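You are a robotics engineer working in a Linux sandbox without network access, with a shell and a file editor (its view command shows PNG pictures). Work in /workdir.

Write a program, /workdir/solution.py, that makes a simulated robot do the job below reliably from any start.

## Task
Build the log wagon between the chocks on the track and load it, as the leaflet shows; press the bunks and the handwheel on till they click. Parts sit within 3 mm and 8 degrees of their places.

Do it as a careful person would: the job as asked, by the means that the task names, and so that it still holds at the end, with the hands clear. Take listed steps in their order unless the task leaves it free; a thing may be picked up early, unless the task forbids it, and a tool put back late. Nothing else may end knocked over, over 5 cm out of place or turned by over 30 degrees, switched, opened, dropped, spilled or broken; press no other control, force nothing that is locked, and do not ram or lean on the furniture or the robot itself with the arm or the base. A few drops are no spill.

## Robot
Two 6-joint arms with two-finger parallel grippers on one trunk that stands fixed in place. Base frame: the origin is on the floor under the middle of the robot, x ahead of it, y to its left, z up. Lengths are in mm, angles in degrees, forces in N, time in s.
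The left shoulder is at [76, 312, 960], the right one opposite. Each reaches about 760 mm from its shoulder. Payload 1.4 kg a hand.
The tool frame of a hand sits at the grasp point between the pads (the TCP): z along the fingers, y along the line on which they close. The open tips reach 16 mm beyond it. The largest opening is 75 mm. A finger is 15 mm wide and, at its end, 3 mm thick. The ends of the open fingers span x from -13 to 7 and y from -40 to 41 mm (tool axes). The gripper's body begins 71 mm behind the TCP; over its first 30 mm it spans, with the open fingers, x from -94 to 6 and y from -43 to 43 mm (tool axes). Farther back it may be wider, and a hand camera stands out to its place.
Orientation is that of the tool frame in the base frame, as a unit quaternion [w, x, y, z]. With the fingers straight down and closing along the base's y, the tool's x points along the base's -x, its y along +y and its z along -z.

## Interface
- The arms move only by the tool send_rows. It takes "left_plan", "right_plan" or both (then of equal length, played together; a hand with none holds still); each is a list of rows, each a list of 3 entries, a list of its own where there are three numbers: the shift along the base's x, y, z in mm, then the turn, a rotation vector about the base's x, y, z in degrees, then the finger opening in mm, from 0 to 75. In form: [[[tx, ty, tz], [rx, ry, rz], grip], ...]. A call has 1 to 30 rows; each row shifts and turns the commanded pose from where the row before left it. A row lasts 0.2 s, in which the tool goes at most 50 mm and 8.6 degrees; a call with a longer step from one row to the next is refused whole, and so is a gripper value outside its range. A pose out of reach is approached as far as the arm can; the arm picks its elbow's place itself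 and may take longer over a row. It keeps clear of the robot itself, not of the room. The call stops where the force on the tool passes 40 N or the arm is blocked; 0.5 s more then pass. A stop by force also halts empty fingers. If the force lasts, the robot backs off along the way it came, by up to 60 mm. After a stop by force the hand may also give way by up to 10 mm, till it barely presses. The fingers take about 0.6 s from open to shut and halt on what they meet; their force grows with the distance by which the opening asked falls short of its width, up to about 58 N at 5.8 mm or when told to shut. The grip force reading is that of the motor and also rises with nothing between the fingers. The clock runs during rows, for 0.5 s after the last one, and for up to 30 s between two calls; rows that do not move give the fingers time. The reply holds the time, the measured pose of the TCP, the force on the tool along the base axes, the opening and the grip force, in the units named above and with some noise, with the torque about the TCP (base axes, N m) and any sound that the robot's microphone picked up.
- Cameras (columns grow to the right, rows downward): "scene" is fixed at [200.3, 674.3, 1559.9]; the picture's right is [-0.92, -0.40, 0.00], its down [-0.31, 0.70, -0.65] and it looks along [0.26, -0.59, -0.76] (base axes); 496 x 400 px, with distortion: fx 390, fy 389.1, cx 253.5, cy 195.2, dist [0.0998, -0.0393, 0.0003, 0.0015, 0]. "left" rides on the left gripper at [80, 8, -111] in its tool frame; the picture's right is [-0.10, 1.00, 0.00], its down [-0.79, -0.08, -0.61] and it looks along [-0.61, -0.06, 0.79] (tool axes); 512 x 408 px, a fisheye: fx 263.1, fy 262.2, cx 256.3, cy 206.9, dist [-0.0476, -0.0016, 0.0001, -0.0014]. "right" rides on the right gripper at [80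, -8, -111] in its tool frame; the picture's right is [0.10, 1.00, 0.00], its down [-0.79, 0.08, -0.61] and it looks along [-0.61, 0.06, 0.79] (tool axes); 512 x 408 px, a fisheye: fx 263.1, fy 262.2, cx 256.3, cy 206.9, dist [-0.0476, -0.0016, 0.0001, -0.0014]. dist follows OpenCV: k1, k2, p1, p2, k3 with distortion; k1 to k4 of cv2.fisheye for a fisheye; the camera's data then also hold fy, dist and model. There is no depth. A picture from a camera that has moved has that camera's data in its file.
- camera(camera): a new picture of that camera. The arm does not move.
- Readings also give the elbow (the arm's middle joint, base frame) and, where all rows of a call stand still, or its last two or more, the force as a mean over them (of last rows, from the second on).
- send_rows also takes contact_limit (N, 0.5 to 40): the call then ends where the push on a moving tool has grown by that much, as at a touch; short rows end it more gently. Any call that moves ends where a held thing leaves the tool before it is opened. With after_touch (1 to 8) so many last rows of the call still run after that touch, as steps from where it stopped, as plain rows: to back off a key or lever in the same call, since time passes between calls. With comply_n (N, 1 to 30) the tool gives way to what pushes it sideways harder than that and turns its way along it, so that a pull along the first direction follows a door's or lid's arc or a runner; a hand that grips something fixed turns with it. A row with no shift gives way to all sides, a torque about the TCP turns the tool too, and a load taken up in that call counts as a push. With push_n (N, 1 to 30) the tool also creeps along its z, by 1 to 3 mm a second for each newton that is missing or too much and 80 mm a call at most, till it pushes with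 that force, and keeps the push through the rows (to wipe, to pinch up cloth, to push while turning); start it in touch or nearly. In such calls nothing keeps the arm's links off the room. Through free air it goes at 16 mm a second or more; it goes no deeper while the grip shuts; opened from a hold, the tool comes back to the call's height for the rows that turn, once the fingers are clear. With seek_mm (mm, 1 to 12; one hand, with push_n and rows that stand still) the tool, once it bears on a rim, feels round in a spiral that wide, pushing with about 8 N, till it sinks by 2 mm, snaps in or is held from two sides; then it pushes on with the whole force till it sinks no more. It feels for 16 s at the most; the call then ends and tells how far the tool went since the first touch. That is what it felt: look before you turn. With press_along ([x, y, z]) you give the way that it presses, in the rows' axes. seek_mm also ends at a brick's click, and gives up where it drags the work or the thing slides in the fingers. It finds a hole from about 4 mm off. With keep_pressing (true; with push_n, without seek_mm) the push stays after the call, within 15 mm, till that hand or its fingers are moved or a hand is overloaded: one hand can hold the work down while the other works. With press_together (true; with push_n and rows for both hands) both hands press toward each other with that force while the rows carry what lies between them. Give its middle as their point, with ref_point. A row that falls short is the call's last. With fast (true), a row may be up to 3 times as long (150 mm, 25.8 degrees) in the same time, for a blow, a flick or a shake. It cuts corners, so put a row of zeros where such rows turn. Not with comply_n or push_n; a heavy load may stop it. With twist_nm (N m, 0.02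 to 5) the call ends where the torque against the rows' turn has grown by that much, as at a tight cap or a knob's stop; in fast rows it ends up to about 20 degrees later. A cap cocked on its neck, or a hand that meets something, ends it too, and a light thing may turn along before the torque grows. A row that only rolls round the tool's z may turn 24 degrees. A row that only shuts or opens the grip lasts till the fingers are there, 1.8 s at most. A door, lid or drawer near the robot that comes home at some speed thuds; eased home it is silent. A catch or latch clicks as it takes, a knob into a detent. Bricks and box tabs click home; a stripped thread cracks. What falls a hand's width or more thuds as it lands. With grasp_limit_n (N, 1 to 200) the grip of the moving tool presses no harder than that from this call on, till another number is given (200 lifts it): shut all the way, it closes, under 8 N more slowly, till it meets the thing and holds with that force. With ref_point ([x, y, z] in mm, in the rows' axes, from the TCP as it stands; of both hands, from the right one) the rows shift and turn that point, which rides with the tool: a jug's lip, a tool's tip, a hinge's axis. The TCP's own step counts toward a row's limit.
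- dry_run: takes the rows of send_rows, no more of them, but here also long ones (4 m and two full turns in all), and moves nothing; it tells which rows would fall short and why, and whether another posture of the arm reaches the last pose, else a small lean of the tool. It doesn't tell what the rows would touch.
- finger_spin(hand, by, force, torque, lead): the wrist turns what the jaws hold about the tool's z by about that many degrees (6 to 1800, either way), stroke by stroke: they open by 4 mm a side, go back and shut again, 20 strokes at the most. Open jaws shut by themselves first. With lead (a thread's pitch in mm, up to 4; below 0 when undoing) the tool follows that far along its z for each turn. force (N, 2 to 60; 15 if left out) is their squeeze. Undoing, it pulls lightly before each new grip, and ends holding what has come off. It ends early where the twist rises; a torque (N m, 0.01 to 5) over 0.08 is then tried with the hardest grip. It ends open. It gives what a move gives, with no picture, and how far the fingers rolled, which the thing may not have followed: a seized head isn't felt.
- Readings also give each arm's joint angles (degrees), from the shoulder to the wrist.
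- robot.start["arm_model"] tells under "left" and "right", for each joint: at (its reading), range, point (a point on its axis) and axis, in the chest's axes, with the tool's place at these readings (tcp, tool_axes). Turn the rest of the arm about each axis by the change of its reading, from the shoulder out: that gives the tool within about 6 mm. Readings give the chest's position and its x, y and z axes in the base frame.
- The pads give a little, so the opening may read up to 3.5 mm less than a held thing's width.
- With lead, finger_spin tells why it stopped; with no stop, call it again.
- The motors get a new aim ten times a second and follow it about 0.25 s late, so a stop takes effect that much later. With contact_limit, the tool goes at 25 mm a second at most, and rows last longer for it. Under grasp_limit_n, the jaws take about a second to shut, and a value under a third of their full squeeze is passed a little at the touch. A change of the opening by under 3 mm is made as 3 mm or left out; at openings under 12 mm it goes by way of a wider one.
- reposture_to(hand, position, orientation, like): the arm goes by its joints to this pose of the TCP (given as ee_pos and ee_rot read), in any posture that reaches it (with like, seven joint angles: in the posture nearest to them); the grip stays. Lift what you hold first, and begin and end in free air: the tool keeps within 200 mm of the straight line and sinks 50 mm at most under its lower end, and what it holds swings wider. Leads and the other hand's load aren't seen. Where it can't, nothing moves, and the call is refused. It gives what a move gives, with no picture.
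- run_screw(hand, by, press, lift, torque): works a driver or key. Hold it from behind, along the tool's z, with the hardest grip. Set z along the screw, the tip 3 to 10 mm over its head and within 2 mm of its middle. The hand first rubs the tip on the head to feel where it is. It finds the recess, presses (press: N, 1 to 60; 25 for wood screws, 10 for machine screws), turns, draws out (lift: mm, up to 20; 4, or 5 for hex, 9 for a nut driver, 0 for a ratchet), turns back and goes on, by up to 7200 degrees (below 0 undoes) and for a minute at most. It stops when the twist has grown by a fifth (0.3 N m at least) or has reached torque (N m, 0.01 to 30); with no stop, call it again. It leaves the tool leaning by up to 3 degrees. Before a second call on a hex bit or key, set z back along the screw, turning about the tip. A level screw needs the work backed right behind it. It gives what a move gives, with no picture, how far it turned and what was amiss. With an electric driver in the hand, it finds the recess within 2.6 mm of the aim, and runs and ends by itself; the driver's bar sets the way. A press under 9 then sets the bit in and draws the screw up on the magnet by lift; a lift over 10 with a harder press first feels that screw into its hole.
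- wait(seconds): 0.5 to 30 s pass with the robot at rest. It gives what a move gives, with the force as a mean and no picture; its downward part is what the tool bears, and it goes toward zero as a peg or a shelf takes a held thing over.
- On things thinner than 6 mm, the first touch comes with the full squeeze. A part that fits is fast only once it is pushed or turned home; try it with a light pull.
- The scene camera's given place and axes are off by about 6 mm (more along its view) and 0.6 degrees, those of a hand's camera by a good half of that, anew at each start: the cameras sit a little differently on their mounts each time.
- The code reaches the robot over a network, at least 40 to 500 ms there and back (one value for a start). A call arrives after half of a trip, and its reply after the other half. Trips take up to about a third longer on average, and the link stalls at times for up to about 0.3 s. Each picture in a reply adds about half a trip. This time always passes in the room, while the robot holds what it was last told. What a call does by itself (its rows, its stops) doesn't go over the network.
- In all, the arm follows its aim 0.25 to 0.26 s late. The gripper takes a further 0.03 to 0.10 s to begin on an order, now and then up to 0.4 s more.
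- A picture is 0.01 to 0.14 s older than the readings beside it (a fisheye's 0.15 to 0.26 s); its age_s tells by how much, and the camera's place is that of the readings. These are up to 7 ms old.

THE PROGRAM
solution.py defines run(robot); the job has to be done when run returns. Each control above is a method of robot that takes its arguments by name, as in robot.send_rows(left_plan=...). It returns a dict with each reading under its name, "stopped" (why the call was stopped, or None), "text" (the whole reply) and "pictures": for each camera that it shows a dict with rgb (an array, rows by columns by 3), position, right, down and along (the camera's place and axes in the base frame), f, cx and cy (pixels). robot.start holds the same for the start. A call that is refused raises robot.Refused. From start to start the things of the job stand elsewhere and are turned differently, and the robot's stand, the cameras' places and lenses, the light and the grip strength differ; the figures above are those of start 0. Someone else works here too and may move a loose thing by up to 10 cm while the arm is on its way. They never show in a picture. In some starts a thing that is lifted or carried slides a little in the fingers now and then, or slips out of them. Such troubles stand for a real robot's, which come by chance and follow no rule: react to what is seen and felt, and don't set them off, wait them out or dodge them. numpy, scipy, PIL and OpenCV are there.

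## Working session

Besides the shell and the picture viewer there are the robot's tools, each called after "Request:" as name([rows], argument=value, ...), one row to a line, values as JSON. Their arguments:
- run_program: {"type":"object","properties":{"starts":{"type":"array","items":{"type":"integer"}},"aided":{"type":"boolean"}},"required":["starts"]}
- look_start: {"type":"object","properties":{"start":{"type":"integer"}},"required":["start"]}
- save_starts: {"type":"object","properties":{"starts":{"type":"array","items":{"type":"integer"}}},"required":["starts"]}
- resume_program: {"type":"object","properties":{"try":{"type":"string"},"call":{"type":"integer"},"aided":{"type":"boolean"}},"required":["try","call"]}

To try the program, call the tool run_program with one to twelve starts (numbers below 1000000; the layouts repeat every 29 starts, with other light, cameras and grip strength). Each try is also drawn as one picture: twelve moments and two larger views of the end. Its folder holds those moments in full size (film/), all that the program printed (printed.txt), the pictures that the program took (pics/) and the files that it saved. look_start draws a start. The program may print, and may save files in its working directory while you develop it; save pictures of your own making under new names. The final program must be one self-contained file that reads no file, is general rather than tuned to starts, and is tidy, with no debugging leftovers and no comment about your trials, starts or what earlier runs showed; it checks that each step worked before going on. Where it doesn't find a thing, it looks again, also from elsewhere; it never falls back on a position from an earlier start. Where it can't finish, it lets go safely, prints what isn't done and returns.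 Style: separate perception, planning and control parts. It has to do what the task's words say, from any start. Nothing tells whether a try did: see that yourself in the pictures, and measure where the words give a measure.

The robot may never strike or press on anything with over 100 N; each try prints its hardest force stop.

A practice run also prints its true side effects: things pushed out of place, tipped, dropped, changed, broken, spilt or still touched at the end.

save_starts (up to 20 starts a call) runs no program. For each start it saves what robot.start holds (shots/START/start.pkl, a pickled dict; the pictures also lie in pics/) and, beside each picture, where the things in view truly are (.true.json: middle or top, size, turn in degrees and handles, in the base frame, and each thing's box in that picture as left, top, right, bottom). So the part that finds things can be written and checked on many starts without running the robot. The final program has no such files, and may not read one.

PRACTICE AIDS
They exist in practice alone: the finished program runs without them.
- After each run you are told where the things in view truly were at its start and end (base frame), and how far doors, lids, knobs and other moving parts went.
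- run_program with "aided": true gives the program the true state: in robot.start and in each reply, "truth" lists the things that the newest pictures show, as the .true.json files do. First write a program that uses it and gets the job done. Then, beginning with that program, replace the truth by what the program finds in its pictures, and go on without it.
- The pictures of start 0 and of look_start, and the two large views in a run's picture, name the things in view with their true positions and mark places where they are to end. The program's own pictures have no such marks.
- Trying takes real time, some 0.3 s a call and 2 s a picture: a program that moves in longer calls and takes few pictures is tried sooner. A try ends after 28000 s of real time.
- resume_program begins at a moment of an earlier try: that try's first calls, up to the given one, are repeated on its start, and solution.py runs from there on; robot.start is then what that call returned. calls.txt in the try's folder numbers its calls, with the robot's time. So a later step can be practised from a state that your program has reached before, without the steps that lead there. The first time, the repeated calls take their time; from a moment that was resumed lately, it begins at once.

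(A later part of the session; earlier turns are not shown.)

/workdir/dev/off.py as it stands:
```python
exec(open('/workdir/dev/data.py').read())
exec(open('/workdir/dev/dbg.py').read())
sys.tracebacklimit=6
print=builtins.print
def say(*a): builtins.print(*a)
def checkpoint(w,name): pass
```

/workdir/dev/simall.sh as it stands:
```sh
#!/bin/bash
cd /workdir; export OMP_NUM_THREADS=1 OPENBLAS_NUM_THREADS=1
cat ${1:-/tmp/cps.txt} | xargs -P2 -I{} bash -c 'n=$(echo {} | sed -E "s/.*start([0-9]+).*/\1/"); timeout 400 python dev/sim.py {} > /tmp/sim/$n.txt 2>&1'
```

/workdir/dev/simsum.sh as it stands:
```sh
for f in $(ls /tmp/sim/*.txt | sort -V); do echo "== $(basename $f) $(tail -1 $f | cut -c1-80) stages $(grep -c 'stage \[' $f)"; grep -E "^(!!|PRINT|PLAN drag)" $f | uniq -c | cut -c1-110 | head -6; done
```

```bash
cd /workdir && cat src/20_parts.py src/24_scene.py
```

```text
# ======================================================================================================
# The kit: shapes of the things, and their places on the wagon
# ======================================================================================================

BOARD_Z = 8.0
AXLE_X = 52.0
AXLE_Z = 42.0
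SEAT_Z = 9.5
DECK_Z = 41.0
STAFF = (98.0, -26.0)


def both_ways(half):
    return -half, half


def track_shape():
    parts = [box(both_ways(140), both_ways(55), (0, 10.5))]
    parts += [box(28.1 * (k - 4.5) + np.array([-6, 6]), both_ways(46), (9, 14)) for k in range(10)]
    for side in SIDES:
        rail = 24 * side + np.array([-1.4, 1.4])
        parts.append(box(both_ways(140), rail, (13, 26)))
        parts += [box(a * AXLE_X + b * np.array([14.3, 19]), rail, (25, 32)) for a in SIDES for b in SIDES]
    return Shape(union(parts), 5.0)


def frame_shape():
    parts = [box(both_ways(93), both_ways(7), (29.5, DECK_Z)), cylinder((*STAFF, 40), (*STAFF, 70.8), 2.5)]
    for s in SIDES:
        parts += [box(both_ways(93), (30 * s, 38 * s), (29.5, DECK_Z)), box((92.2 * s, 104 * s), both_ways(38), (22.6, DECK_Z)),
                  box((43 * s, 61 * s), both_ways(31), (29.5, DECK_Z)), box((48.1 * s, 55.9 * s), both_ways(11.9), (40, 49)),
                  box((100 * s, 124 * s), both_ways(10), (18.6, 22)), box((110.2 * s, 117.8 * s), both_ways(3.8), (21, 29))]
        for r in SIDES:
            parts.append(box((41 * s, 63 * s), (30 * r, 37 * r), (SEAT_Z + 3, 30)))
            parts += [box(AXLE_X * s + k * np.array([3.5, 11]), (30 * r, 37 * r), (0, 14)) for k in SIDES]
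    return Shape(union(parts), 3.5)


def wheelset_shape():
    parts = [cylinder((0, -38, 0), (0, 38, 0), 3)]
    for s in SIDES:
        parts += [cylinder((0, a * s, 0), (0, b * s, 0), r) for a, b, r in ((20.3, 21.2, 18), (21, 27.6, 16))]
    return Shape(union(parts), 3.0, rings=[((0, 27.9 * s, 0), 13.2, s * EY) for s in SIDES])


def coupler_shape():
    return Shape(union([box((-19.7, -2.8), both_ways(8.85), (0, 9.6)), box((-4, 8), both_ways(3.9), (0.2, 8.2)),
                        box((7.4, 12.4), both_ways(7.65), (0.3, 11.8)), box((12, 19.8), (2.5, 7.65), (0.3, 11.8)),
                        box((16.8, 19.8), (-2.5, 3.5), (0.3, 11.8))]), 1.8)


def handwheel_shape():
    hub = cylinder((0, 0, 0), (0, 0, 10.5), 4.8) + cylinder((0, 0, 11), (0, 0, 13), 3.6)
    return Shape(hub + cylinder((0, 0, 9.9), (0, 0, 12), 12.5), 2.0, rings=[((0, 0, 12), 10.1, EZ)])


def bunk_shape():
    holes = [((0, 35 * s, 14), 3.15, EZ) for s in SIDES]
    return Shape(box(both_ways(8.9), both_ways(43.9), (0, 14)), 3.0, rings=holes,
                 slot=box(both_ways(4.1), both_ways(12.1), (0, 8)))


def stake_shape():
    return Shape(cylinder((0, 0, 9.2), (0, 0, 60), 3.7) + cylinder((0, 0, 0.3), (0, 0, 10), 2.85), 2.0)


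def log_shape():
    return Shape(cylinder((-75, 0, 0), (75, 0, 0), 15), 4.0)


def frame_board_shape():
    return Shape(box(both_ways(90), both_ways(145), (0, BOARD_Z)) + box((39.6, 57.5), (-138, 5), (7, 20)), 6.0)


def stake_holes():
    return [pose((48.4, y, 12)) for y in (-122, -85, -48, -11)]


def log_board_shape():
    return Shape(box(both_ways(110), both_ways(145), (0, BOARD_Z)), 6.0)


def leaflet_shape():
    lean = pose((-97, 0, 0), about(EY, 27.5))
    return Shape(box((0, 150), both_ways(210), (0, 297)).at(lean), 9.0, box((0, 0.8), both_ways(210), (0, 297)).at(lean))


PAD = np.array([0.5, 0.0, 10.5])
Grip = collections.namedtuple("Grip", "pose width cost fitting rough", defaults=[False])
Rest = collections.namedtuple("Rest", "released settled")


def way_out(tool):
    """The way in which open fingers leave a part: as nearly upward as their pads allow."""
    return unit(EZ - tool[:3, 1] * tool[2, 1])


def tip_depth(lean):
    """How far the fingertips reach below the middle of the pads at a lean."""
    return 5.5 * np.cos(np.radians(lean)) + 6 * np.sin(np.radians(lean))


def grips(width, closing, down, points, leans, both_hands=False, fitting=True, cost=0.0):
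    """Ways to hold a part, with the middle of the pads at each point; the first is the best.

    A lean turns the hand about the line on which it closes, its camera going down. Only a fitting grip
    serves to put the part in its place."""
    found = []
    for sign, (rank, point), lean in itertools.product(SIDES if both_hands else (1,), enumerate(points), leans):
        y = sign * np.array(closing, float)
        rot = np.array([np.cross(y, down), y, down]).T @ about(EY, -lean)
        found.append(Grip(pose(point - rot @ PAD, rot), width, cost + 0.25 * rank + ((lean - 10) / 28) ** 2, fitting))
    return found


def turnings(axis, step, flip=None):
    spins = [spun(axis, angle) for angle in range(0, 360, step)]
    return spins if flip is None else spins + [spun(flip, 180) @ spin for spin in spins]


UPRIGHT = [(EX, 0, 0, 0)]


def topplings(axis):
    """A block stands upright, or is let go at a tilt about an axis and falls onto the nearest side."""
    return UPRIGHT + [(axis, settled + 32 * side, settled, 3) for settled in (0, 90, -90) for side in SIDES]


class Kind:
    """A kind of part: its shape, the turns that leave it the same, how to hold it and lay it, and how deep it goes in.

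    A rest is an axis, the angles about it at which the part is let go and settles, and the height that it falls.
    One with a pivot also goes in a little tilted about that line along its x, which lets the arm reach farther."""

    def __init__(self, name, shape, symmetries=(np.eye(4),), ways=(), depth=0.0, centre=(0, 0, 0), axis=None,
                 rests=UPRIGHT, pivot=None):
        self.name, self.shape, self.depth, self.centre, self.axis = name, shape, depth, np.array(centre, float), axis
        self.symmetries, self.grips = np.array(symmetries), list(ways)
        self.tilts = {} if pivot is None else {
            angle: pose(pivot * EZ) @ spun(EX, angle) @ pose(-pivot * EZ) for angle in (-9, -7, -5, -3, 3, 5, 7, 9)}
        self.radius = np.linalg.norm(shape.hull - self.centre, axis=1).max()
        self.rests = [Rest(self.lying(about(line, released), height), self.lying(about(line, settled)))
                      for line, released, settled, height in rests]

    def lying(self, rot, height=0.0):
        """The pose in which it has its middle over the origin and its lowest point at a height."""
        return pose((*-(rot @ self.centre)[:2], height - (self.shape.hull @ rot[2]).min()), rot)

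    def nearest(self, t, goal):
        """Of the poses that look like t, the one that is turned least from the goal."""
        alike = t @ self.symmetries
        best = alike[(alike[:, :3, :3] * goal[:3, :3]).sum((1, 2)).argmax()]
        if self.axis is None:
            return best
        return best @ spun(self.axis, np.degrees(rotvec(best[:3, :3].T @ goal[:3, :3]) @ self.axis))


LEANS = (*range(-40, 40, 10), *range(35, 66, 5))
TRACK = Kind("track", track_shape(), turnings(EZ, 180))
LEAFLET = Kind("leaflet", leaflet_shape(), centre=(-90, 0, 15))
FRAME_BOARD = Kind("frame board", frame_board_shape())
LOG_BOARD = Kind("log board", log_board_shape(), turnings(EZ, 180))
LANDMARKS = (TRACK, FRAME_BOARD, LOG_BOARD, LEAFLET)
WHEELSET = Kind("wheelset", wheelset_shape(), turnings(EY, 10, EZ),
                grips(6, EX, -EZ, [(0, y, 0) for y in (0, 4, -4, 8, -8)], range(0, 56, 5)), 8, axis=EY)
FRAME = Kind("frame", frame_shape(), ways=grips(14, EY, -EZ, [(x, 0, 35) for x in (0, 14, -14)], LEANS, True),
             depth=14, centre=(0, 0, 35.5), pivot=14)
COUPLER = Kind("coupler", coupler_shape(), depth=7, centre=(0, 0, 6), rests=topplings(EX), pivot=1,
               ways=grips(17.6, EY, -EZ, [(x, 0, z) for z in (7.3, 8.5, 9.7) for x in (-9, -6)], LEANS, True)
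               + [grip for lean in range(0, 51, 10) for grip in grips(12.4, EX, -EZ, [(13.6, 1, 9 + tip_depth(lean))], [lean], True, cost=3.0)]
               + grips(39.4, EX, -EZ, [(0, 2.5, z) for z in (7.5, 9.7)], LEANS, True, False, 1.0)
               + grips(39.4, EX, EY, [(0, 0, 5)], LEANS[:8], True, False, 1.0)
               + grips(39.4, EX, -EY, [(0, 3, 5)], LEANS[:8], True, False, 1.0)
               + grips(39.4, EX, EZ, [(0, 2.5, 3)], LEANS[:8], True, False, 1.0))
BUNK = Kind("bunk", bunk_shape(), turnings(EZ, 180), depth=8, centre=(0, 0, 7), rests=topplings(EY),
            ways=grips(18, EX, -EZ, [(0, y, z) for y in (0, 12, -12) for z in (8.5, 10.5)], LEANS)
            + grips(14, EZ, EX, [(x, y, 7) for x in (-5, -2) for y in (0, 22, -22)], LEANS[2:7], True, False, 1.0)
            + grips(18, EX, EZ, [(0, y, z) for z in (2.5, 5) for y in (0, 22, -22)], LEANS[2:7], False, False, 1.0))
HANDWHEEL = Kind("handwheel", handwheel_shape(), turnings(EZ, 10), depth=7, centre=(0, 0, 6.5), axis=EZ,
                 rests=UPRIGHT + [(EX, tilt, 52, height) for tilt, height in ((60, 3), (72, 3), (84, 3), (88, 14))],
                 ways=grips(25.5, EY, -EZ, [(0, 0, 9.5), (0, 0, 11)], LEANS)
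                 + grips(9.6, EY, EZ, [(0, 0, 1.5), (0, 0, 0)], LEANS[:3] + LEANS[-7:], False, False, 1.0))
STAKE = Kind("stake", stake_shape(), turnings(EZ, 10), depth=9, centre=(0, 0, 30), axis=EZ, rests=[(EX, 90, 90, 0)],
             ways=grips(7.8, EY, -EZ, [(0, 0, 46), (0, 0, 53)], LEANS)
             + grips(7.8, EY, -EZ, [(-4.6, 0, 44)], range(55, 91, 5))
             + grips(7.8, EY, -EZ, [(4.6, 0, 44)], range(-55, -29, 5), cost=3.0)
             + grips(7.8, EY, EX, [(-4.4, 0, 34)], LEANS[2:9], True, False, 1.0))
LOG = Kind("log", log_shape(), turnings(EX, 10, EZ),
           grips(30, EY, -EZ, [(x, 0, z) for x in (0, 14, -14) for z in (0.5, 2.5)], range(-30, 51, 10)), 10, axis=EX)


class Thing:
    """A thing in the room. One that sits on another goes along with it."""

    def __init__(self, kind, t, carrier=None):
        self.kind, self.carrier, self.doubted = kind, carrier, False
        self.pose = t

    @property
    def pose(self):
        return self.own if self.carrier is None else self.carrier.pose @ self.own

    @pose.setter
    def pose(self, t):
        self.own = t if self.carrier is None else inverse(self.carrier.pose) @ t

    @property
    def centre(self):
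        return apply(self.pose, self.kind.centre)

    @property
    def solids(self):
        return self.kind.shape.body.at(self.pose)

    def mount_on(self, carrier):
        t = self.pose
        self.carrier = carrier
        self.pose = t

    def rides_on(self, other):
        return self is other or isinstance(self.carrier, Thing) and self.carrier.rides_on(other)


class Place:
    """Where a part belongs, on the part in the place below. Its way there is straight down, or slants at first."""

    def __init__(self, name, kind, below, own, slant=(0, 0, 0), entry=20.0):
        self.name, self.kind, self.below, self.own, self.part = name, kind, below, own, None
        self.slant, self.entry = np.array(slant, float), kind.depth + entry
        self.snaps, self.clicked, self.presses = kind in (BUNK, HANDWHEEL), False, 0

    def over(self, height=0.0):
        aside = self.slant * np.clip(height - self.kind.depth, 0, 22)
        return self.below.part.pose @ pose(height * EZ + aside) @ self.own

    def miss(self, part):
        """How far a part is from the place: a shift in the place's axes, and an angle."""
        t = self.kind.nearest(inverse(self.over()) @ part.pose, np.eye(4))
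        return t[:3, 3], gap(t, np.eye(4))[1]

    def holds(self, part):
        """Whether a part is in the place; one that snaps in may still have to be pressed home."""
        shift, angle = self.miss(part)
        shift[2] -= np.clip(shift[2], 0, self.snaps * (self.kind.depth - 4.5))
        return np.linalg.norm(shift) < 3.1 and angle < 10

    @property
    def filled(self):
        return self.part is not None and (self.clicked or self.holds(self.part))

    @property
    def done(self):
        return self.clicked if self.snaps else self.filled


def place_of(landmark):
    place = Place(landmark.kind.name, landmark.kind, None, landmark.pose)
    place.part = landmark
    return place


def rack_places(board):
    return [Place("borrowed stake", STAKE, place_of(board), hole) for hole in stake_holes()]


def wagon_places(track):
    """The places of the leaflet's steps, in their order; x runs along the track to the right, y away from the robot."""
    ground, ends = place_of(track), {"left": -1, "right": 1}
    wheelsets = [Place(f"{end} wheelset", WHEELSET, ground, pose((s * AXLE_X, 0, AXLE_Z))) for end, s in ends.items()]
    frame = Place("frame", FRAME, ground, pose((0, 0, AXLE_Z - SEAT_Z)))
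    couplers = [Place(f"{end} coupler", COUPLER, frame, flat_pose(s * 125.5, 0, 22, 90 - 90 * s), (0.25 * s, 0, 0))
                for end, s in ends.items()]
    bunks = [Place(f"{end} bunk", BUNK, frame, pose((s * AXLE_X, 0, DECK_Z))) for end, s in ends.items()]
    handwheel = Place("handwheel", HANDWHEEL, frame, pose((*STAFF, 64)))
    stakes = [Place(f"{row} stake of the {bunk.name}", STAKE, bunk, pose((0, 35 * s, 4.3)))
              for row, s in (("far", 1), ("near", -1)) for bunk in bunks[::-1]]
    logs = [Place(f"{row} log", LOG, frame, pose((0, 15.4 * s, 70)), (0, -0.35 * s, 0), 48) for row, s in (("far", 1), ("near", -1))]
    logs.append(Place("top log", LOG, frame, pose((0, 0, 95.7))))
    return [*wheelsets, frame, *couplers, *bunks, handwheel, *stakes, *logs]
# ======================================================================================================
# Perception: what is known of the room
# ======================================================================================================

FIXED = (0.15, 0.15, 0.15, 0.05, 0.05, 0.05)
RESTING = (3, 3, 0.7, 1.5, 1.5, 6)
SEATED = (1.0, 1.0, 0.5, 0.5, 0.5, 1.0)
GRASPED = (0.8, 0.8, 0.4, 1.5, 1.0, 3)
IN_HAND = (0.25, 0.4, 0.7, 1.0, 0.8, 1.0)
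SLID = (1.5, 0.5, 5, 2, 10, 2)
LET_GO = (2.5, 2.5, 2, 4, 4, 5)
PUSHED = (5, 5, 0.7, 1.5, 1.5, 14)


def staying(first, prior):
    """A merit for fits that slightly favours those near a first pose."""
    return lambda fit: fit.support - min(0.002 * difference(fit.pose, first) @ prior @ difference(fit.pose, first), 0.05)


class Scene:
    """The things, the latest views of them, and the parts of the room that the arms keep out of."""

    def __init__(self):
        self.things, self.views, self.origin = [], collections.deque(maxlen=16), None
        self.mat, self.headroom, self.wall = np.zeros((0, 3)), 108.0, -440.0

    @property
    def room(self):
        """The table with some headroom above it, the wall to its right, and all that may hold a leaflet not yet found."""
        room = box((150, 1500), (-1200, 1200), (600, MAT_Z + self.headroom)) + box((-500, 1500), (-1500, self.wall), (0, 1800))
        return room if self.of(LEAFLET) else room + box((570, 1500), (-300, 330), (600, 1050))

    def of(self, *kinds):
        return [thing for thing in self.things if thing.kind in kinds]

    def solids(self, *but):
        """The solids of all things but these and what rides on them."""
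        return union(thing.solids for thing in self.things if not any(thing.rides_on(other) for other in but))

    def screens(self, thing):
        return union(other.solids for other in self.things if other is not thing).near(thing.centre, 240)

    def shows(self, thing, views):
        """Whether one of the views shows a fair part of a thing."""
        return any(len(visible_lines(thing.kind.shape, thing.pose, view, self.screens(thing))[0]) > 15 for view in views)

    def bare_mat(self, xs, ys):
        """A grid of spots about the track's middle, and which of them the views show as bare mat."""
        x, y = self.of(TRACK)[0].pose[:2, 3]
        grid = np.stack(np.meshgrid(x + xs, y + ys, [MAT_Z]), -1)[:, :, 0]
        return grid, evidence(list(self.views), grid.reshape(-1, 3), "mat")[0].reshape(grid.shape[:2]) > 0.3

    def map_wall(self):
        """The wall stands just beyond where the mat is last seen."""
        grid, bare = self.bare_mat(np.arange(-220, 200, 10), np.arange(-900, -300, 5))
        self.wall = grid[bare.mean(1) > 0.15, 0, 1].min(initial=self.wall + 12) - 12

    def map_mat(self):
        """Notes the spots before the track round which the views show bare mat."""
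        grid, bare = self.bare_mat(np.arange(-300, -50, 10), np.arange(-220, 221, 10))
        self.mat = grid[ndimage.distance_transform_edt(np.pad(ndimage.binary_closing(bare), 1))[1:-1, 1:-1] >= 4]

    def free_spots(self, part, count=7):
        """Some spots of bare mat, well apart from all things but this one."""
        room = self.solids(part).distance(self.mat)
        spots = self.mat[room > min(0.6 * room.max(initial=0), 0.5 * part.kind.radius + 35)]
        return [spots.mean(0)[:2], *thinned(spots, count - 1)[:, :2]] if len(spots) else []

    def adjust(self, priors, views):
        """Fits the things and the views together, with the help of the landmarks that the views show."""
        landmarks = [thing for thing in self.of(*LANDMARKS)
                     if min(thing.solids.distance(np.array([view.pose[:3, 3] for view in views]))) < 260]
        priors = {thing: spread_prior(FIXED) for thing in landmarks} | priors
        return adjust(priors, views, {thing: self.screens(thing) for thing in priors}) if priors else {}

    def follow(self, thing, views, spread, expected=()):
        """The best fit of a thing near where it was, and the prior that holds it there.

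        Where it may be expected, it is taken to be unless that fits worse."""
        if spread is IN_HAND:
            return self.follow_held(thing, views)
        prior, screens, first = spread_prior(spread), self.screens(thing), thing.pose
        loose = np.array(spread) * [1, 1, 1, *[np.pi / 180] * 3] * (np.array(spread) >= [2, 2, 2, 4, 4, 4])
        guesses = [first, *slides(thing.kind, first, (0.1, 0.2, 0.35) if thing.kind is LOG and loose.any() else ())]
        guesses += [nudged(first, size * step) for step in np.diag(loose) if step.any() for size in (-2.5, -1, 1, 2.5)]
        fit = best_fit(thing.kind.shape, guesses, views, prior, screens, staying(first, prior), first)
        if len(expected) and (loose.any() or fit.support < 0.75):
            other = best_fit(thing.kind.shape, expected, views, spread_prior(SEATED), screens, lambda fit: fit.support)
            if other.support > fit.support - 0.08 * loose.any():
                return other, spread_prior(SEATED)
        return fit, prior

    def take_along(self, place):
        """Moves the landmark under a place along with the part that has left it, if the views bear that out."""
        landmark, part, kept = place.below.part, place.part, place.part.pose
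        along = part.kind.nearest(kept, place.over()) @ inverse(place.own)
        guess = flat_pose(*along[:2, 3], landmark.pose[2, 3], yaw_of(along))
        landmark.pose = self.follow(landmark, best_views(self.views, part.centre), FIXED, [guess])[0].pose
        part.pose = kept

    def follow_held(self, thing, views):
        """As follow. A thing is taken to keep its place in the fingers unless it fits clearly better slid or swung."""
        tool, first, screens = thing.carrier.tool, thing.pose, self.screens(thing)
        closing, up, pad = tool[:3, 1], way_out(tool), pose(apply(tool, PAD))
        grip = pose(pad[:3, 3] - first[:3, 3], np.array([np.cross(closing, up), closing, up]).T)
        firm, loose = spread_prior(IN_HAND, grip), spread_prior(SLID, grip)
        kept = fit_shape(thing.kind.shape, first, views, firm, screens=screens)
        if kept.support > 0.8:
            return kept, firm
        swung = [pad @ spun(closing, angle) @ inverse(pad) @ first for angle in (0, -5, 5, -12, 12, -25, 25)]
        guesses = [shifted(t, -drop * up) for t in swung for drop in (0, 4, 9)]
        guesses += [shifted(first, grip[:3, :3] @ step) for step in ((-3, 0, 0), (3, 0, 0), (0, 0, 3), (0, 0, 7))]
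        slid = best_fit(thing.kind.shape, guesses, views, loose, screens, staying(first, loose), first)
        return (slid, firm) if slid.support > kept.support + 0.07 else (kept, firm)
```

```bash
cd /workdir && cat src/42_grasps.py src/43_pushes.py src/44_raking.py && cat dev/dbg.py
```

```text
# ======================================================================================================
# Planning: grasps, and the way of a part to its place
# ======================================================================================================

HOVER = 28.0
DETOUR = 2.0
Site = collections.namedtuple("Site", "pose obstacles gap final", defaults=[False])
Hold = collections.namedtuple("Hold", "cost grip tool opening")
Transfer = collections.namedtuple("Transfer", "cost arm take put stage", defaults=[None])


def stretch_cost(arm, tools, leeway):
    """What it costs to have the tool at each pose and a little above it; infinite out of reach."""
    low, high = (arm.solve(pose(height * EZ) @ tools) for height in (0, 18))
    spare = np.minimum(arm.spare(low), arm.spare(high))
    inward = np.maximum(low[:, 0] - 45, 0)
    beyond = np.maximum(-2 - spare, inward - 22).clip(0)
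    return np.where(beyond <= leeway, (np.maximum(16 - spare, 0) / 9) ** 2 + (inward / 12) ** 2 + 3 * beyond, np.inf)


class Holds:
    """All ways for one arm to hold a part at a site; their room is worked out only when it is asked for.

    The tool's poses that have been tried in vain cost more. Leeway eases the demands on room and reach."""

    def __init__(self, arm, kind, site, ways, tried=(), leeway=0.0):
        self.arm, self.kind, self.site, self.ways, self.need = arm, kind, site, ways, -leeway
        tilts = kind.tilts if site.final else {}
        stances = site.pose @ np.array([*kind.symmetries, *tilts.values()])
        self.tools = stances @ np.reshape([grip.pose for grip in ways], (-1, 1, 4, 4))
        self.costs = np.full(self.tools.shape[:2], np.inf)
        upright = self.tools[..., 2, 2] < -0.3
        if upright.any():
            roll = np.degrees(np.arcsin(np.abs(self.tools[upright][:, 2, 1])))
            self.costs[upright] = stretch_cost(arm, self.tools[upright], 1.5 * leeway) + (roll / 22) ** 2
        self.costs += np.r_[np.zeros(len(kind.symmetries)), (np.array(list(tilts)) / 3) ** 2]
        for tool in tried:
            self.costs += 3 * np.exp(-(((self.tools - tool) / [0.3, 0.3, 0.3, 25]) ** 2).sum((2, 3)))
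        self.least = self.costs.min(1)
        self.obstacles = site.obstacles + kind.shape.body.at(site.pose)
        self.known = {}

    def best(self, k):
        """The best hold with the k-th grip, or None."""
        if k not in self.known:
            self.known[k] = self._search(k)
        return self.known[k]

    def offers(self, limit=np.inf, fitting=False):
        """Whether there is a hold that costs less than the limit."""
        return any(self.least[k] + self.ways[k].cost < limit and self.best(k) and self.best(k).cost + self.ways[k].cost < limit
                   for k in np.argsort(self.least) if self.ways[k].fitting or not fitting)

    def _search(self, k):
        order = np.argsort(self.costs[k])[:16]
        order = order[np.isfinite(self.costs[k, order])]
        grip, found = self.ways[k], None
        if not len(order):
            return None
        for play in {self.site.gap, min(self.site.gap, 3.5), 2.0}:
            opening, tools = max(min(grip.width + 2 * play, 75), 12.5), self.tools[k, order]
            costs = self.costs[k, order] + 0.3 * (self.site.gap - play) + (play < 3)
            if found is not None and costs.min() > found.cost:
                continue
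            rooms = self.arm.clearance(self.arm.solve(tools), opening, self.obstacles)
            costs += (np.maximum(2.5 - rooms, 0) / 2) ** 2 + 4 * np.maximum(-rooms, 0)
            for j in np.argsort(costs):
                if rooms[j] < self.need or found is not None and costs[j] > found.cost:
                    continue
                way = [shifted(tools[j], way_out(tools[j]) * height) for height in (7, 15, HOVER)]
                if self.arm.clearance(self.arm.solve(np.array(way)), opening, self.obstacles).min() >= self.need:
                    found = Hold(costs[j], grip, tools[j], opening)
        return found


def pairings(takes, puts, fitting):
    """The least that each grip of each arm can cost at two sites, as (cost, grip's number, holds, holds)."""
    return [(cost, k, take, put) for take in takes for put in puts if take.arm is put.arm
            for k, cost in enumerate(take.least + put.least + [grip.cost for grip in take.ways])
            if cost < np.inf and (take.ways[k].fitting or not fitting)]


def best_transfer(options, limit=np.inf):
    """The cheapest of the pairings that has room at both sites, or None."""
    best = None
    for least, k, takes, puts in sorted(options, key=lambda option: option[0]):
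        if least >= limit:
            break
        if puts.best(k) and takes.best(k):
            cost = takes.ways[k].cost + takes.best(k).cost + puts.best(k).cost
            if cost < limit:
                best, limit = Transfer(cost, takes.arm, takes.best(k), puts.best(k)), cost
    return best


def stages(kind, spots, obstacles):
    """Ways to set a part down on the mat at one of the spots, clear of the obstacles."""
    for spot, rest in itertools.product(spots, kind.rests):
        seen = []
        for yaw in range(0, 360, 30):
            released, settled = (flat_pose(*spot, MAT_Z, yaw) @ t for t in rest)
            if all(gap(kind.nearest(released, other), other)[1] > 5 for other in seen):
                seen.append(released)
                if obstacles.distance(apply(settled, kind.shape.skin)).min() > 14:
                    yield Rest(released, settled)


def as_it_lies(part):
    """The part's kind with rough grips, which pinch it whichever way it is turned, and with its present rest."""
    kind, hull = copy.copy(part.kind), apply(part.pose, part.kind.shape.hull) - part.centre
    kind.symmetries, kind.axis, kind.grips = np.eye(4)[None], None, []
    kind.rests = [Rest(kind.lying(part.pose[:3, :3], 2), kind.lying(part.pose[:3, :3]))]
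    for closing in turns(EZ, np.radians(range(0, 360, 15))) @ EY:
        low, high = np.sort(hull @ closing)[[0, -1]]
        middle = part.centre + closing * (low + high) / 2
        ways = grips(high - low, closing, -EZ, [middle, middle + 2.5 * EZ], LEANS, fitting=False, cost=(high - low) / 10)
        kind.grips += [grip._replace(pose=inverse(part.pose) @ grip.pose, rough=True) for grip in ways if grip.width < 62]
    return kind


class Route:
    """Plans how a part gets from where it lies to its place: at once, or by way of the mat."""

    def __init__(self, arms, part, kind, goal, scene, tried):
        self.arms, self.part, self.kind, self.scene, self.tried = arms, part, kind, scene, tried
        self.obstacles = scene.room + scene.solids(part)
        self.takes, self.puts = self.holds(part.pose, 8), [] if goal is None else self.holds(goal, 4, True)

    def holds(self, t, play, final=False):
        site = Site(t, self.obstacles, play, final)
        return [Holds(arm, self.kind, site, self.kind.grips, self.tried, 1.0 * final) for arm in self.arms]

    def stages(self, topple):
        found = stages(self.kind, self.scene.free_spots(self.part), self.scene.solids(self.part))
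        return [stage for stage in found if topple or np.array_equal(*stage)]

    def direct(self, limit=np.inf):
        return best_transfer(pairings(self.takes, self.puts, True), limit)

    def staged(self, limit=np.inf):
        """The first transfer of the best way by the mat, with the cost of both."""
        options, best = [], None
        for stage in self.stages(False) if self.can_put(limit) and self.can_take() else ():
            holds = self.holds(stage.settled, 6)
            legs = pairings(self.takes, holds, False), pairings(holds, self.puts, True)
            if all(legs):
                options.append(([min(option[0] for option in leg) for leg in legs], legs, stage))
        for least, legs, stage in sorted(options, key=lambda option: sum(option[0]))[:24]:
            first = sum(least) < limit and best_transfer(legs[0], limit - least[1])
            second = first and best_transfer(legs[1], limit - first.cost)
            if second:
                best = first._replace(cost=first.cost + second.cost, stage=stage)
                limit = best.cost - 0.5
        return best

    def can_take(self):
        return any(takes.offers() for takes in self.takes)

    def can_put(self, limit=np.inf):
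        return any(puts.offers(limit, True) for puts in self.puts)

    def nearer(self):
        """A transfer to the mat that leaves the part more upright, or else just in the open."""
        options = []
        for stage in self.stages(True) if self.can_take() else ():
            leg = pairings(self.takes, self.holds(stage.released, 3), False)
            if leg:
                options.append((min(option[0] for option in leg) + 12 * (1 - stage.settled[2, 2]), leg, stage))
        for _, leg, stage in sorted(options, key=lambda option: option[0])[:40]:
            first = best_transfer(leg)
            if first:
                return first._replace(stage=stage)
        return None


def plan_release(arm, part, width, t, obstacles, final=False):
    """How an arm can have the part that it holds at a pose and let go of it there, or None."""
    return Holds(arm, part.kind, Site(t, obstacles, 7, final), [Grip(inverse(part.own), width, 0.0, True)], leeway=2.6).best(0)


def plan_putting_away(arm, part, width, scene):
    """A stage on which an arm can let go of the part that it holds: upright, or else just as it is held."""
    spots, others = scene.free_spots(part), scene.solids(part)
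    options = sorted(stages(part.kind, spots, others), key=lambda stage: -stage.released[2, 2])
    options += [Rest(*[flat_pose(*spot, MAT_Z) @ part.kind.lying(part.pose[:3, :3], 5)] * 2) for spot in spots]
    holds = ((plan_release(arm, part, width, stage.released, scene.room + others), stage) for stage in options)
    best = min(itertools.islice((pair for pair in holds if pair[0]), 6), key=lambda pair: pair[0].cost, default=None)
# ======================================================================================================
# Planning: steadying the wagon with the shut fingertips
# ======================================================================================================

TIP_CORNERS = np.array([(x, y, 16.0) for x in (-4.5, 6.5) for y in (-2.4, 2.4)])
Touch = collections.namedtuple("Touch", "cost arm tool tip")


def touches(arm, point, yaws, leans, rolls, corners=TIP_CORNERS):
    """Ways to stand the lowest of some corners of the tool on a point, the most upright and least stretched first."""
    bearing = np.degrees(np.arctan2(*(point - arm.base)[1::-1]))
    yaw, lean, roll = np.radians(np.array(list(itertools.product(bearing + np.array(yaws), leans, rolls))).T)
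    tools = np.tile(np.eye(4), (len(yaw), 1, 1))
    tools[:, :3, :3] = turns(EZ, yaw) @ turns(EY, -lean) @ DOWN @ turns(EZ, roll)
    heights = tools[:, 2, :3] @ corners.T
    weights = np.exp(heights.min(1, keepdims=True) - heights)
    tips = weights / weights.sum(1, keepdims=True) @ corners
    tools[:, :3, 3] = point - np.einsum("nij,nj->ni", tools[:, :3, :3], tips)
    q = arm.solve(tools)
    spare = arm.spare(q)
    costs = (lean / 0.45) ** 2 + (np.maximum(16 - spare, 0) / 9) ** 2 + (np.maximum(q[:, 0] - 45, 0) / 12) ** 2
    return [Touch(costs[k], arm, tools[k], tips[k]) for k in np.argsort(costs) if spare[k] > -3 and q[k, 0] < 67]


def first_roomy(options, obstacles, shifts, need, opening=0.0, load=None):
    """The first of the touches that has room with its tool at each of these shifts, or None."""
    for first in range(0, len(options), 60):
        left = options[first:first + 60]
        for shift in shifts:
            if left:
                arm = left[0].arm
                q = arm.solve(pose(shift) @ np.array([touch.tool for touch in left]))
                fine = (arm.clearance(q, opening, obstacles, load) > need) & (arm.spare(q) > -4)
                left = list(itertools.compress(left, fine))
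        if left:
            return left[0]
    return None


def plan_touch(arm, point, obstacles):
    """How the shut fingertips can bear straight down on a point; or None."""
    options = touches(arm, point, range(-180, 180, 30), range(0, 51, 10), range(-180, 180, 20))
    return first_roomy(options, obstacles, np.outer((4, 12, HOVER), EZ), 2)


def top_of(solids, point):
    """The highest point of the solids over a point, or None."""
    points = point + np.outer(np.arange(45, -10, -0.5), EZ)
    return next(iter(points[solids.distance(points) < 0]), None)


def plan_snapping(arm, other, place, scene):
    """How one arm holds the part in a place, and how the other's fingertips bear on the wagon's other half; or None."""
    part, solids = place.part, scene.solids()
    ways = [grip for grip in part.kind.grips if grip.fitting]
    holds = Holds(arm, part.kind, Site(part.pose, scene.room + scene.solids(part), 5), ways, leeway=1.0)
    spots = apply(place.below.part.pose, [(-np.sign(place.own[0, 3]) * x, 0, DECK_Z) for x in (AXLE_X, 22)])
    for hold in sorted(filter(None, map(holds.best, range(len(ways)))), key=lambda hold: hold.cost + hold.grip.cost)[:6]:
        pressing = union(arm.solids(arm.solve(shifted(hold.tool, height * EZ)), hold.opening) for height in (0, HOVER))
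        for spot in spots:
            touch = plan_touch(other, top_of(solids, spot), scene.room + solids + pressing.grown(ARMS_APART))
            if touch:
                return hold, touch
    return None
# ======================================================================================================
# Planning: raking in a part that lies beyond the fingers' grasp, with a stake
# ======================================================================================================

RAKE_GRIPS = grips(7.8, EY, -EZ, [(0, 0, 54)], (10, 20, 30))
RAKE_TIP = np.array([0.0, 0.0, 5.0])
LONGEST_STROKE = 15.0
Stroke = collections.namedtuple("Stroke", "first last shift")


def better_spots(arm, part, others):
    """Level shifts that leave a part nearer and freer, one for each direction, the best first."""
    skin, others = apply(part.pose, part.kind.shape.skin), others.near(part.centre, 200)
    lengths = np.arange(0, 121, 6)[:, None]
    shifts = lengths[..., None] * (turns(EZ, np.radians(range(0, 360, 12))) @ EX)
    low, high = (np.array([[others.distance(skin + shift + height * EZ).min() for shift in row] for row in shifts])
                 for height in (2.5, 11.5))
    reach = np.linalg.norm((part.centre + shifts - arm.base)[..., :2], axis=2)
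    costs = np.interp(reach, (150, 260, 560, 645, 750), (11, 0, 0, 7, 60)) + np.interp(high, (0, 8, 40), (12, 5, 0))
    costs[1:] += lengths[1:] / 40 + np.interp(np.minimum.accumulate(low[1:]), (1, 1.5, 12), (999, 4, 0))
    best = costs.min(0)
    return [shifts[costs[:, k].argmin(), k] for k in np.argsort(best) if best[k] < costs[0, 0]]


def plan_stroke(arm, part, held, room, others):
    """The poses between which a stake, held so, pushes a part some way towards a better spot; or None.

    The stake leans over the part, which keeps that from toppling."""
    middle = np.r_[part.centre[:2], apply(part.pose, part.kind.shape.hull)[:, 2].min() + 8.5]
    shaft, load = np.outer(np.arange(1, 45, 2), EZ), apply(held, STAKE.shape.skin)
    for shift in better_spots(arm, part, others)[:8]:
        way, options = unit(shift), []
        behind = middle - np.outer(np.arange(100), way)
        start = behind[part.solids.distance(behind) < 11][-1]
        for touch in touches(arm, start, range(-20, 21, 10), range(0, 81, 3), range(-75, 76, 15), apply(held, [RAKE_TIP])):
            up = touch.tool[:3, :3] @ held[:3, 2]
            pitch = np.degrees(np.arctan2(up[2], up @ way))
            if 38 < pitch < 100 and up[2] > 0.55:
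                options.append(touch._replace(cost=touch.cost + ((pitch - 58) / 10) ** 2 + (np.cross(up, way)[2] / 0.35) ** 2))
        shift = way * min(np.linalg.norm(shift), LONGEST_STROKE)
        options.sort(key=lambda touch: touch.cost)
        touch = first_roomy(options, room + others, [0 * EZ, shift + 6 * way, 18 * EZ], 1, 7.8, load)
        if touch:
            slid = [shifted(touch.tool @ held, length * way) for length in range(-8, 24)]
            contact = next((t for t in slid if part.solids.distance(apply(t, shaft)).min() < 3.3), slid[-1])
            return Stroke(shifted(contact, -6 * way), shifted(contact, shift), shift)
    return None


def plan_raking(arm, part, stakes, scene):
    """The stake with which an arm can best rake a part, and how it is taken; or None."""
    options = []
    for stake in stakes:
        holds = Holds(arm, STAKE, Site(stake.pose, scene.room + scene.solids(stake), 8), RAKE_GRIPS)
        options += [(stake, hold) for hold in map(holds.best, range(len(RAKE_GRIPS))) if hold]
    for stake, hold in sorted(options, key=lambda option: option[1].cost + option[1].grip.cost)[:6]:
        if plan_stroke(arm, part, inverse(hold.grip.pose), scene.room, scene.solids(part, stake)):
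            return stake, hold
    return None


def easy_to_take(arm, part, obstacles):
    return Holds(arm, part.kind, Site(part.pose, obstacles, 8), part.kind.grips).offers(6.5)
# ---- development harness ----
import pickle, time, os, re, traceback
np.set_printoptions(precision=2, suppress=True, linewidth=200)
cv2.setNumThreads(1)
class DBG:
    n=0; f=None; truth={}; t0=time.process_time(); shot=0; robot=None
def say(*a):
    if DBG.f is None: DBG.f=open('log.txt','w')
    print('[%d %.0fs]'%(DBG.n,time.process_time()-DBG.t0),*a,file=DBG.f,flush=True)
_call=Link.call
def call(self,name,**a):
    DBG.n+=1
    r=_call(self,name,**a)
    if r.get('truth'): DBG.last_truth=r['truth']
    for t in r.get('truth',[]): DBG.truth[(t['name'],tuple(t['centre']))]=t
    txt=r['text']; extra=[l for l in txt.split('\n') if not re.match(r'(time_s|left_|right_|chest|$)',l)]
    if name!='camera' and (r.get('stopped') or len(extra)>DBG.__dict__.get('quiet',1)): say('   >>',name,{k:v for k,v in a.items() if 'plan' not in k},r.get('stopped'),' / '.join(extra)[:400])
    return r
Link.call=call
def dd(a,b):
    d=difference(a,b); d[3:]=np.degrees(d[3:]); return d
def overlay(v,things,scene,centre,name,half=80,sc=3):
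    u=np.round(v.project(centre)).astype(int); u=np.clip(u,half-20,[511-half+20,407-half+20])
    im=cv2.warpAffine(v.rgb[:,:,::-1],np.array([[-sc,0,sc*(u[0]+half)],[0,-sc,sc*(u[1]+half)]],float),(2*half*sc,2*half*sc),flags=cv2.INTER_CUBIC)
    im=(255*(im/255.)**0.7).astype(np.uint8)
    for t,col in zip(things,[(0,0,255),(255,255,0),(0,255,255),(255,0,255)]*3):
        for q in (u+half-visible_lines(t.kind.shape,t.pose,v,scene.screens(t))[1])*sc: cv2.circle(im,tuple(np.round(q*16).astype(int)),14,col,-1,cv2.LINE_AA,4)
    cv2.putText(im,name,(5,18),0,0.55,(0,255,255),2); os.makedirs('o',exist_ok=True); cv2.imwrite('o/'+name+'.jpg',im,[1,88])
_look=Worker.look
def look(self,hands,spreads=None,expected=None):
    before={t:t.pose for t in spreads or {}}; own={t:t.own for t in before}; tools=[h.tool for h in hands]
    missing=_look(self,hands,spreads,expected); views=list(self.scene.views)[-len(hands):]
    for k,(h,v,t) in enumerate(zip(hands,views,tools)):
        name='%03d'%v.n
        say('  look',name,h.side,'share %.2f'%v.share,'innov',dd(h.tool,t),'doubt %.2f'%v.doubt(h.tool[:3,3]))
        if spreads: overlay(v,list(spreads),self.scene,list(spreads)[0].centre,name)
        if DBG.__dict__.get('keep',True):
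            os.makedirs('w',exist_ok=True)
            pickle.dump(dict(rgb=v.rgb,side=h.side,pose=v.pose,cov=v.covariance,share=v.share,mount=v.mount,opening=v.fingers.opening,screens=(v.screens.poses,v.screens.halves,v.screens.round),things=[(t.kind.name,t.pose,t is h.held) for t in self.scene.things]),open('w/'+name+'.pkl','wb'))
    for t in self.scene.of(TRACK):
        if t in self.fits and t not in before: say('      (track)',' '.join('%.2f/%d'%e for e in self.fits[t].each),'sup %.2f'%self.fits[t].support,t.pose[:3,3])
    for t in before:
        f=self.fits.get(t)
        say('     ',t.kind.name,'MISSING' if t in missing else 'HIDDEN' if f is None else ' '.join('%.2f/%d'%e for e in f.each),'own moved',dd(t.own,own[t]),'at',t.pose[:3,3])
    return missing
Worker.look=look
class _P(pickle.Pickler):
    def persistent_id(s,o):
        if isinstance(o,Kind): return ('kind',o.name)
        if isinstance(o,type) and globals().get(o.__name__) is o: return ('class',o.__name__)
        if o is DBG.robot: return ('robot','')
class _U(pickle.Unpickler):
    def persistent_load(s,p):
        if p[0]=='kind': return [k for k in globals().values() if isinstance(k,Kind) and k.name==p[1]][0]
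        return globals()[p[1]] if p[0]=='class' else DBG.robot
def checkpoint(w,name):
    views=w.scene.views; w.scene.views=collections.deque(maxlen=views.maxlen); reading=w.link.reading; w.link.reading={k:v for k,v in reading.items() if k!='pictures'}
    with open('cp_%s.pkl'%name,'wb') as f: _P(f).dump((w,DBG.n,DBG.truth))
    w.scene.views=views; w.link.reading=reading; say('== checkpoint',name,'call',DBG.n)
def restore(robot,path):
    DBG.robot=robot; w,DBG.n,DBG.truth=_U(open(path,'rb')).load(); return w
def save_lens(robot):
    if 'left' in robot.start.get('pictures',{}): pickle.dump(robot.start['pictures'],open('lens.pkl','wb'))

_restore=restore
def restore(robot,path):
    w=_restore(robot,path)
    for h in w.hands:
        h.strain=np.zeros(6)
        if not hasattr(h,'wander'): h.wander=np.zeros(6); h.last_joints=h.motors
    return w
_plan=Job.plan
def plan(self,place):
    t0=time.process_time(); r=_plan(self,place)
    if r is None: say('PLAN',place.name,'NONE','%.1fs'%(time.process_time()-t0)); return r
    part,tr=r; say('PLAN',place.name,part.centre,tr.arm.side,'cost %.1f'%tr.cost,'take',tr.take.tool[:3,2],'%.0f'%tr.take.opening,'put',tr.put.tool[:3,2],'%.0f'%tr.put.opening,'stage',tr.stage and tr.stage.settled[:3,3],'%.1fs'%(time.process_time()-t0)); return r
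Job.plan=plan
def traced(cls,name,show):
    f=getattr(cls,name)
    def g(self,*a,**k):
        r=f(self,*a,**k); say('  ',name,*show(self,r,*a)); return r
    setattr(cls,name,g)
def _miss(f): m=f.place.miss(f.part); return m[0],'%.1f'%m[1]
traced(Fitting,'align',lambda s,r,*a:_miss(s)); traced(Fitting,'lower',lambda s,r,*a:(a[0],*_miss(s),s.hand.force))
traced(Fitting,'run',lambda s,r,*a:('RESULT',s.place.name,*_miss(s)))
traced(Hand,'feel_in',lambda s,r,*a:(s.side,s.force,s.tool[:3,3])); traced(Worker,'rake',lambda s,r,*a:('RAKED',a[1].centre,'r %.0f'%np.linalg.norm((a[1].centre-a[0].arm.base)[:2]))); traced(Worker,'let_go',lambda s,r,*a:(a[0].force,))
traced(Hand,'bear',lambda s,r,*a:(s.side,'%.0f'%a[1],'clicks',s.link.clicks,'F',s.force,'tip',apply(s.tool,a[0]),'strain',s.strain.round(1))); traced(Worker,'take',lambda s,r,*a:('opening',a[0].opening))
Builder=Job
_refine=refine
def refine(kind,t,views,others):
    t0=time.process_time(); f=_refine(kind,t,views,others)
    if f.support>LOOKS[kind].least-0.15: say('     refine',kind.name,apply(f.pose,kind.centre),'s%.2f p%.2f'%(f.support,paint_score(kind,f.pose,views)),'up %.2f'%f.pose[2,2],len(views),'%.1fs'%(time.process_time()-t0))
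    return f
_find=find
def find(kind,views,low,high,count,others,hints=(),margin=0.):
    r=_find(kind,views,low,high,count,others,hints,margin); say('FIND',kind.name,count,len(views),'views ->',[apply(t,kind.centre) for t in r[0]],len(r[1]))
    if getattr(DBG,'keepfind',True) and DBG.f is not None:
        os.makedirs('f',exist_ok=True); pickle.dump(dict(kind=kind.name,views=[getattr(v,'n',None) for v in views],low=low,high=high,count=count,others=(others.poses,others.halves,others.round),hints=hints,found=r[0]),open('f/%03d_%s.pkl'%(DBG.n,kind.name.replace(' ','')),'wb'))
    return r
_snap=Worker.snap
def snap(self,hand):
    v=_snap(self,hand); v.n=DBG.n; return v
Worker.snap=snap

import builtins
def print(*a,**k):
    if 'file' in k: return builtins.print(*a,**k)
    say('PRINT',*a); DBG.troubles=DBG.__dict__.get('troubles',0)+1
    if str(a[0]).startswith(('Not done','The wagon','CRASH','calls')): builtins.print(*[str(x)[:60] for x in a])
_work_on=Job.work_on
def work_on(self,place):
    if DBG.n>2000 or DBG.__dict__.get('troubles',0)>11: raise RuntimeError('dev cap')
    checkpoint(self,'%04d'%DBG.n); return _work_on(self,place)
Job.work_on=work_on
_glide=Hand.glide
def glide(self,point,goal,*a):
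    n=DBG.n; r=_glide(self,point,goal,*a); say('     glide',self.side,'left %.1f'%r,'off',(apply(self.tool,point)-goal)[:2],'F',self.force,DBG.n-n,'calls'); return r
Hand.glide=glide
for _n in ('search','put_away','withdraw','review','set_down'): traced(Job,_n,lambda s,r,*a:(r if not isinstance(r,np.ndarray) else r[:3,3],))
_run=run
def run(robot):
    DBG.robot=robot; save_lens(robot)
    try: _run(robot)
    except Exception: say(traceback.format_exc()); print('CRASH',traceback.format_exc()[-400:])
    print('calls',DBG.n,'cpu %.0f'%(time.process_time()-DBG.t0))
traced(Snapping,'run',lambda s,r,*a:('SNAPPED',s.place.name,*_miss(s)))
_restore2=restore
def restore(robot,path):
    w=_restore2(robot,path)
    for p in w.places: p.snaps=p.kind in (BUNK,HANDWHEEL); p.presses=getattr(p,'presses',0)
    return w
_restore3=restore
def restore(robot,path):
    w=_restore3(robot,path)
    if not hasattr(w,'bound_for'): w.bound_for=w.rack=None
    w.link.hands=w.hands
    return w
_plan_stroke=plan_stroke
def plan_stroke(arm,part,held,*a):
    t0=time.process_time(); s=_plan_stroke(arm,part,held,*a)
    if s is None: say('PLAN stroke NONE')
    else: tool=s.first@inverse(held); say('PLAN stroke',part.kind.name,part.centre,'r %.0f'%np.linalg.norm((part.centre-arm.base)[:2]),'yaw %.0f'%yaw_of(part.pose),'shift',s.shift[:2],'up',s.first[:3,2],'q',arm.solve(tool).round(),'%.1fs'%(time.process_time()-t0))
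    return s

_ps=plan_snapping
def plan_snapping(arm,other,*a):
    t0=time.process_time(); r=_ps(arm,other,*a)
    say('PLAN snapping',r and ('cost %.1f %.1f'%(r[0].cost,r[1].cost),r[0].tool[:3,2].round(2).tolist(),r[1].tool[:3,2].round(2).tolist(),apply(r[1].tool,r[1].tip).round().tolist()),'%.1fs'%(time.process_time()-t0)); return r
```

```bash
cd /workdir && for i in $(seq 1 56); do pgrep -f dev/simall.sh >/dev/null || break; sleep 10; done; bash dev/simsum.sh 2>&1 | cut -c1-140 | tail -60
```

```text
== 0.txt DONE 54s stages 4
== 1.txt DONE 64s stages 1
== 2.txt DONE 37s stages 2
== 3.txt DONE 66s stages 3
== 4.txt DONE 106s stages 1
== 5.txt DONE 54s stages 3
== 6.txt DONE 38s stages 2
== 7.txt DONE 52s stages 5
== 8.txt DONE 46s stages 2
== 9.txt DONE 40s stages 1
== 10.txt DONE 40s stages 5
== 11.txt DONE 77s stages 3
== 13.txt GIVE UP stages 2
      4 PRINT handwheel: there is no way to take a handwheel
== 14.txt DONE 54s stages 4
== 22.txt DONE 47s stages 4
== 23.txt DONE 62s stages 2
== 24.txt GIVE UP stages 0
      4 PRINT right coupler: there is no way to take a coupler
== 26.txt DONE 48s stages 2
== 28.txt DONE 45s stages 2
```

```bash
cd /workdir && tail -12 /tmp/sim/13.txt | cut -c1-220; echo; tail -12 /tmp/sim/24.txt | cut -c1-220; grep -E "RESULT|SNAPPED|RAKED|PRINT" runs/040_start13/log.txt | cut -c1-150 | tail -25; cat dev/sim.py | cut -c1-220
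```

```text
PLAN stroke NONE
PLAN stroke NONE
PRINT handwheel: there is no way to take a handwheel
PLAN handwheel NONE 0.8s
PLAN stroke NONE
PLAN stroke NONE
PLAN stroke NONE
PLAN stroke NONE
PLAN stroke NONE
PLAN stroke NONE
PRINT handwheel: there is no way to take a handwheel
GIVE UP

PLAN stroke NONE
PLAN stroke NONE
PRINT right coupler: there is no way to take a coupler
PLAN right coupler NONE 0.6s
PLAN stroke NONE
PLAN stroke NONE
PLAN stroke NONE
PLAN stroke NONE
PLAN stroke NONE
PLAN stroke NONE
PRINT right coupler: there is no way to take a coupler
GIVE UP
[104 48s]    run RESULT left wheelset [-0.14 -0.05  0.57] 0.5
[146 53s]    run RESULT right wheelset [1.06 0.57 0.04] 0.7
[203 66s]    run RESULT frame [0.07 0.57 0.4 ] 0.4
[262 79s]    run RESULT left coupler [-1.71  0.09  1.07] 7.0
[349 105s]    run RESULT right coupler [-0.73  0.03 -0.19] 5.1
[427 114s]    run RESULT left bunk [-0.01 -0.09  0.26] 0.3
[472 120s]    run RESULT right bunk [ 0.31 -0.14  0.44] 0.6
[577 150s]    run RESULT handwheel [-0.11 -0.01  0.52] 7.8
[631 158s]    run RESULT far stake of the right bunk [ 0.16 -0.08 -1.02] 0.9
[782 178s]    run RESULT far stake of the left bunk [-0.43 -0.06 -0.63] 0.2
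[865 188s]    run RESULT near stake of the right bunk [-0.02 -0.81 -0.59] 0.4
[913 195s]    run RESULT near stake of the left bunk [-0.07  0.06 -0.86] 0.2
[985 206s]    run RESULT far log [ 0.48  0.8  -0.46] 0.7
[1037 219s]    run RESULT near log [-0.57  2.12 -0.38] 0.3
[1132 231s]    run RESULT top log [-1.   -0.41 -0.71] 0.5
[1146 234s] PRINT The wagon is built and loaded.
[1146 234s] PRINT calls 1146 cpu 234
# offline dry run of the job with perfect hands:  python dev/sim.py RUNDIR/cp.pkl [v]
exec(open('/workdir/dev/off.py').read())
VERB='v' in sys.argv[2:]
LINES=[]
def say(*a):
    s=' '.join(str(x) for x in a)
    if VERB or s.startswith(('PLAN','PRINT','!!')) or 'PLAN squeeze' in s: builtins.print(s[:190],flush=True)
def print(*a): say('PRINT',*a)
def put(hand,q):
    t=hand.kinematics.forward(q); r=hand.link.reading
    r[hand.side+'_ee_pos']=t[:3,3]; x,y,z,w_=Rotation.from_matrix(t[:3,:3]).as_quat(); r[hand.side+'_ee_rot']=[w_,x,y,z]
    hand.last_joints=np.array(q); hand.aim=np.array(q); DBG.n+=1
def follow(self,path,learn=True):
    sp=self.kinematics.spare(np.array(path)).min()
    if sp<-5: say('!! spare %.1f'%sp,self.side)
    put(self,path[-1])
Hand.follow=follow
def glide(self,point,goal,pace=1,push=4):
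    self.line(shifted(self.tool,goal-apply(self.tool,point))); return 0.
Hand.glide=glide
def bear(self,point,force):
    if force:
        tool,points,axes=self.kinematics.chain(self.motors); q=self.motors-30*self.GIVE*np.cross(axes,apply(tool,point)-points)[:,2]/1000
        if np.abs(self.kinematics.within(q)-q).max()>1: say('!! strain clipped',self.side,(q-self.kinematics.within(q)).round())
        self.link.clicks+=1
Hand.bear=bear; Hand.feel_in=lambda s:None
def set_opening(self,opening):
    self.asked_opening=float(opening); self.link.reading[self.side+'_opening']=opening if opening else getattr(DBG,'width',0); DBG.width=0; return self.opening
Hand.set_opening=set_opening
_take=Worker.grasp
def take(self,hand,thing,hold,*a):
    hand.set_opening(hold.opening); so=hand.set_opening
    def s2(o,force=None):
        if o==0: DBG.width=hold.grip.width-1.5
        return so(o)
    hand.set_opening=s2
    try: return _take(self,hand,thing,hold,*a)
    finally: del hand.set_opening
Worker.grasp=take
Worker.look=lambda s,*a,**k: []
_face=Worker.face
def face(self,hand,*a,**k):
    r=_face(self,hand,*a,**k)
    if not r: say('!! no view for',hand.side)
    return r
Worker.face=face
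_plan_path=plan_path
def plan_path(*a,**k):
    t0=time.process_time(); r=_plan_path(*a,**k)
    if time.process_time()-t0>4: say('!! slow path %.0fs'%(time.process_time()-t0),r is not None)
    return r
Job.work_on=_work_on
RNG=np.random.default_rng(int(os.environ.get('SEED',0)))
def look(self,hands,spreads=None,expected=None):
    for t,sp in (spreads or {}).items():
        if sp is PUSHED: t.pose=nudged(t.pose,np.r_[RNG.normal(size=2)*2,0,0,0,RNG.normal()*0.2])
    return []
Worker.look=look
def search(self,kind,lost=None):
    if lost is None: raise SystemExit('LACKS '+kind.name)
    return lost.pose
Job.search=search
def load(path):
    w=restore(None,path)
    if not hasattr(w.scene,'wall'): w.scene.wall=w.scene.of(TRACK)[0].pose[1,3]-617; w.scene.headroom=0
    return w
if __name__=='__main__' and len(sys.argv)>1:
    w=load(sys.argv[1]); t0=time.process_time()
    if not w.places: w.places=wagon_places(w.scene.of(TRACK)[0])
    _t=Job.break_off; DBG.tr=0
    def bo(self):
        DBG.tr+=1
        if DBG.tr>3: raise SystemExit('GIVE UP')
        _t(self)
    Job.break_off=bo
    w.fill(); Job.break_off=_t; w.finish()
    builtins.print('DONE' if all(p.done for p in w.places) else 'NOT DONE','%.0fs'%(time.process_time()-t0))
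```

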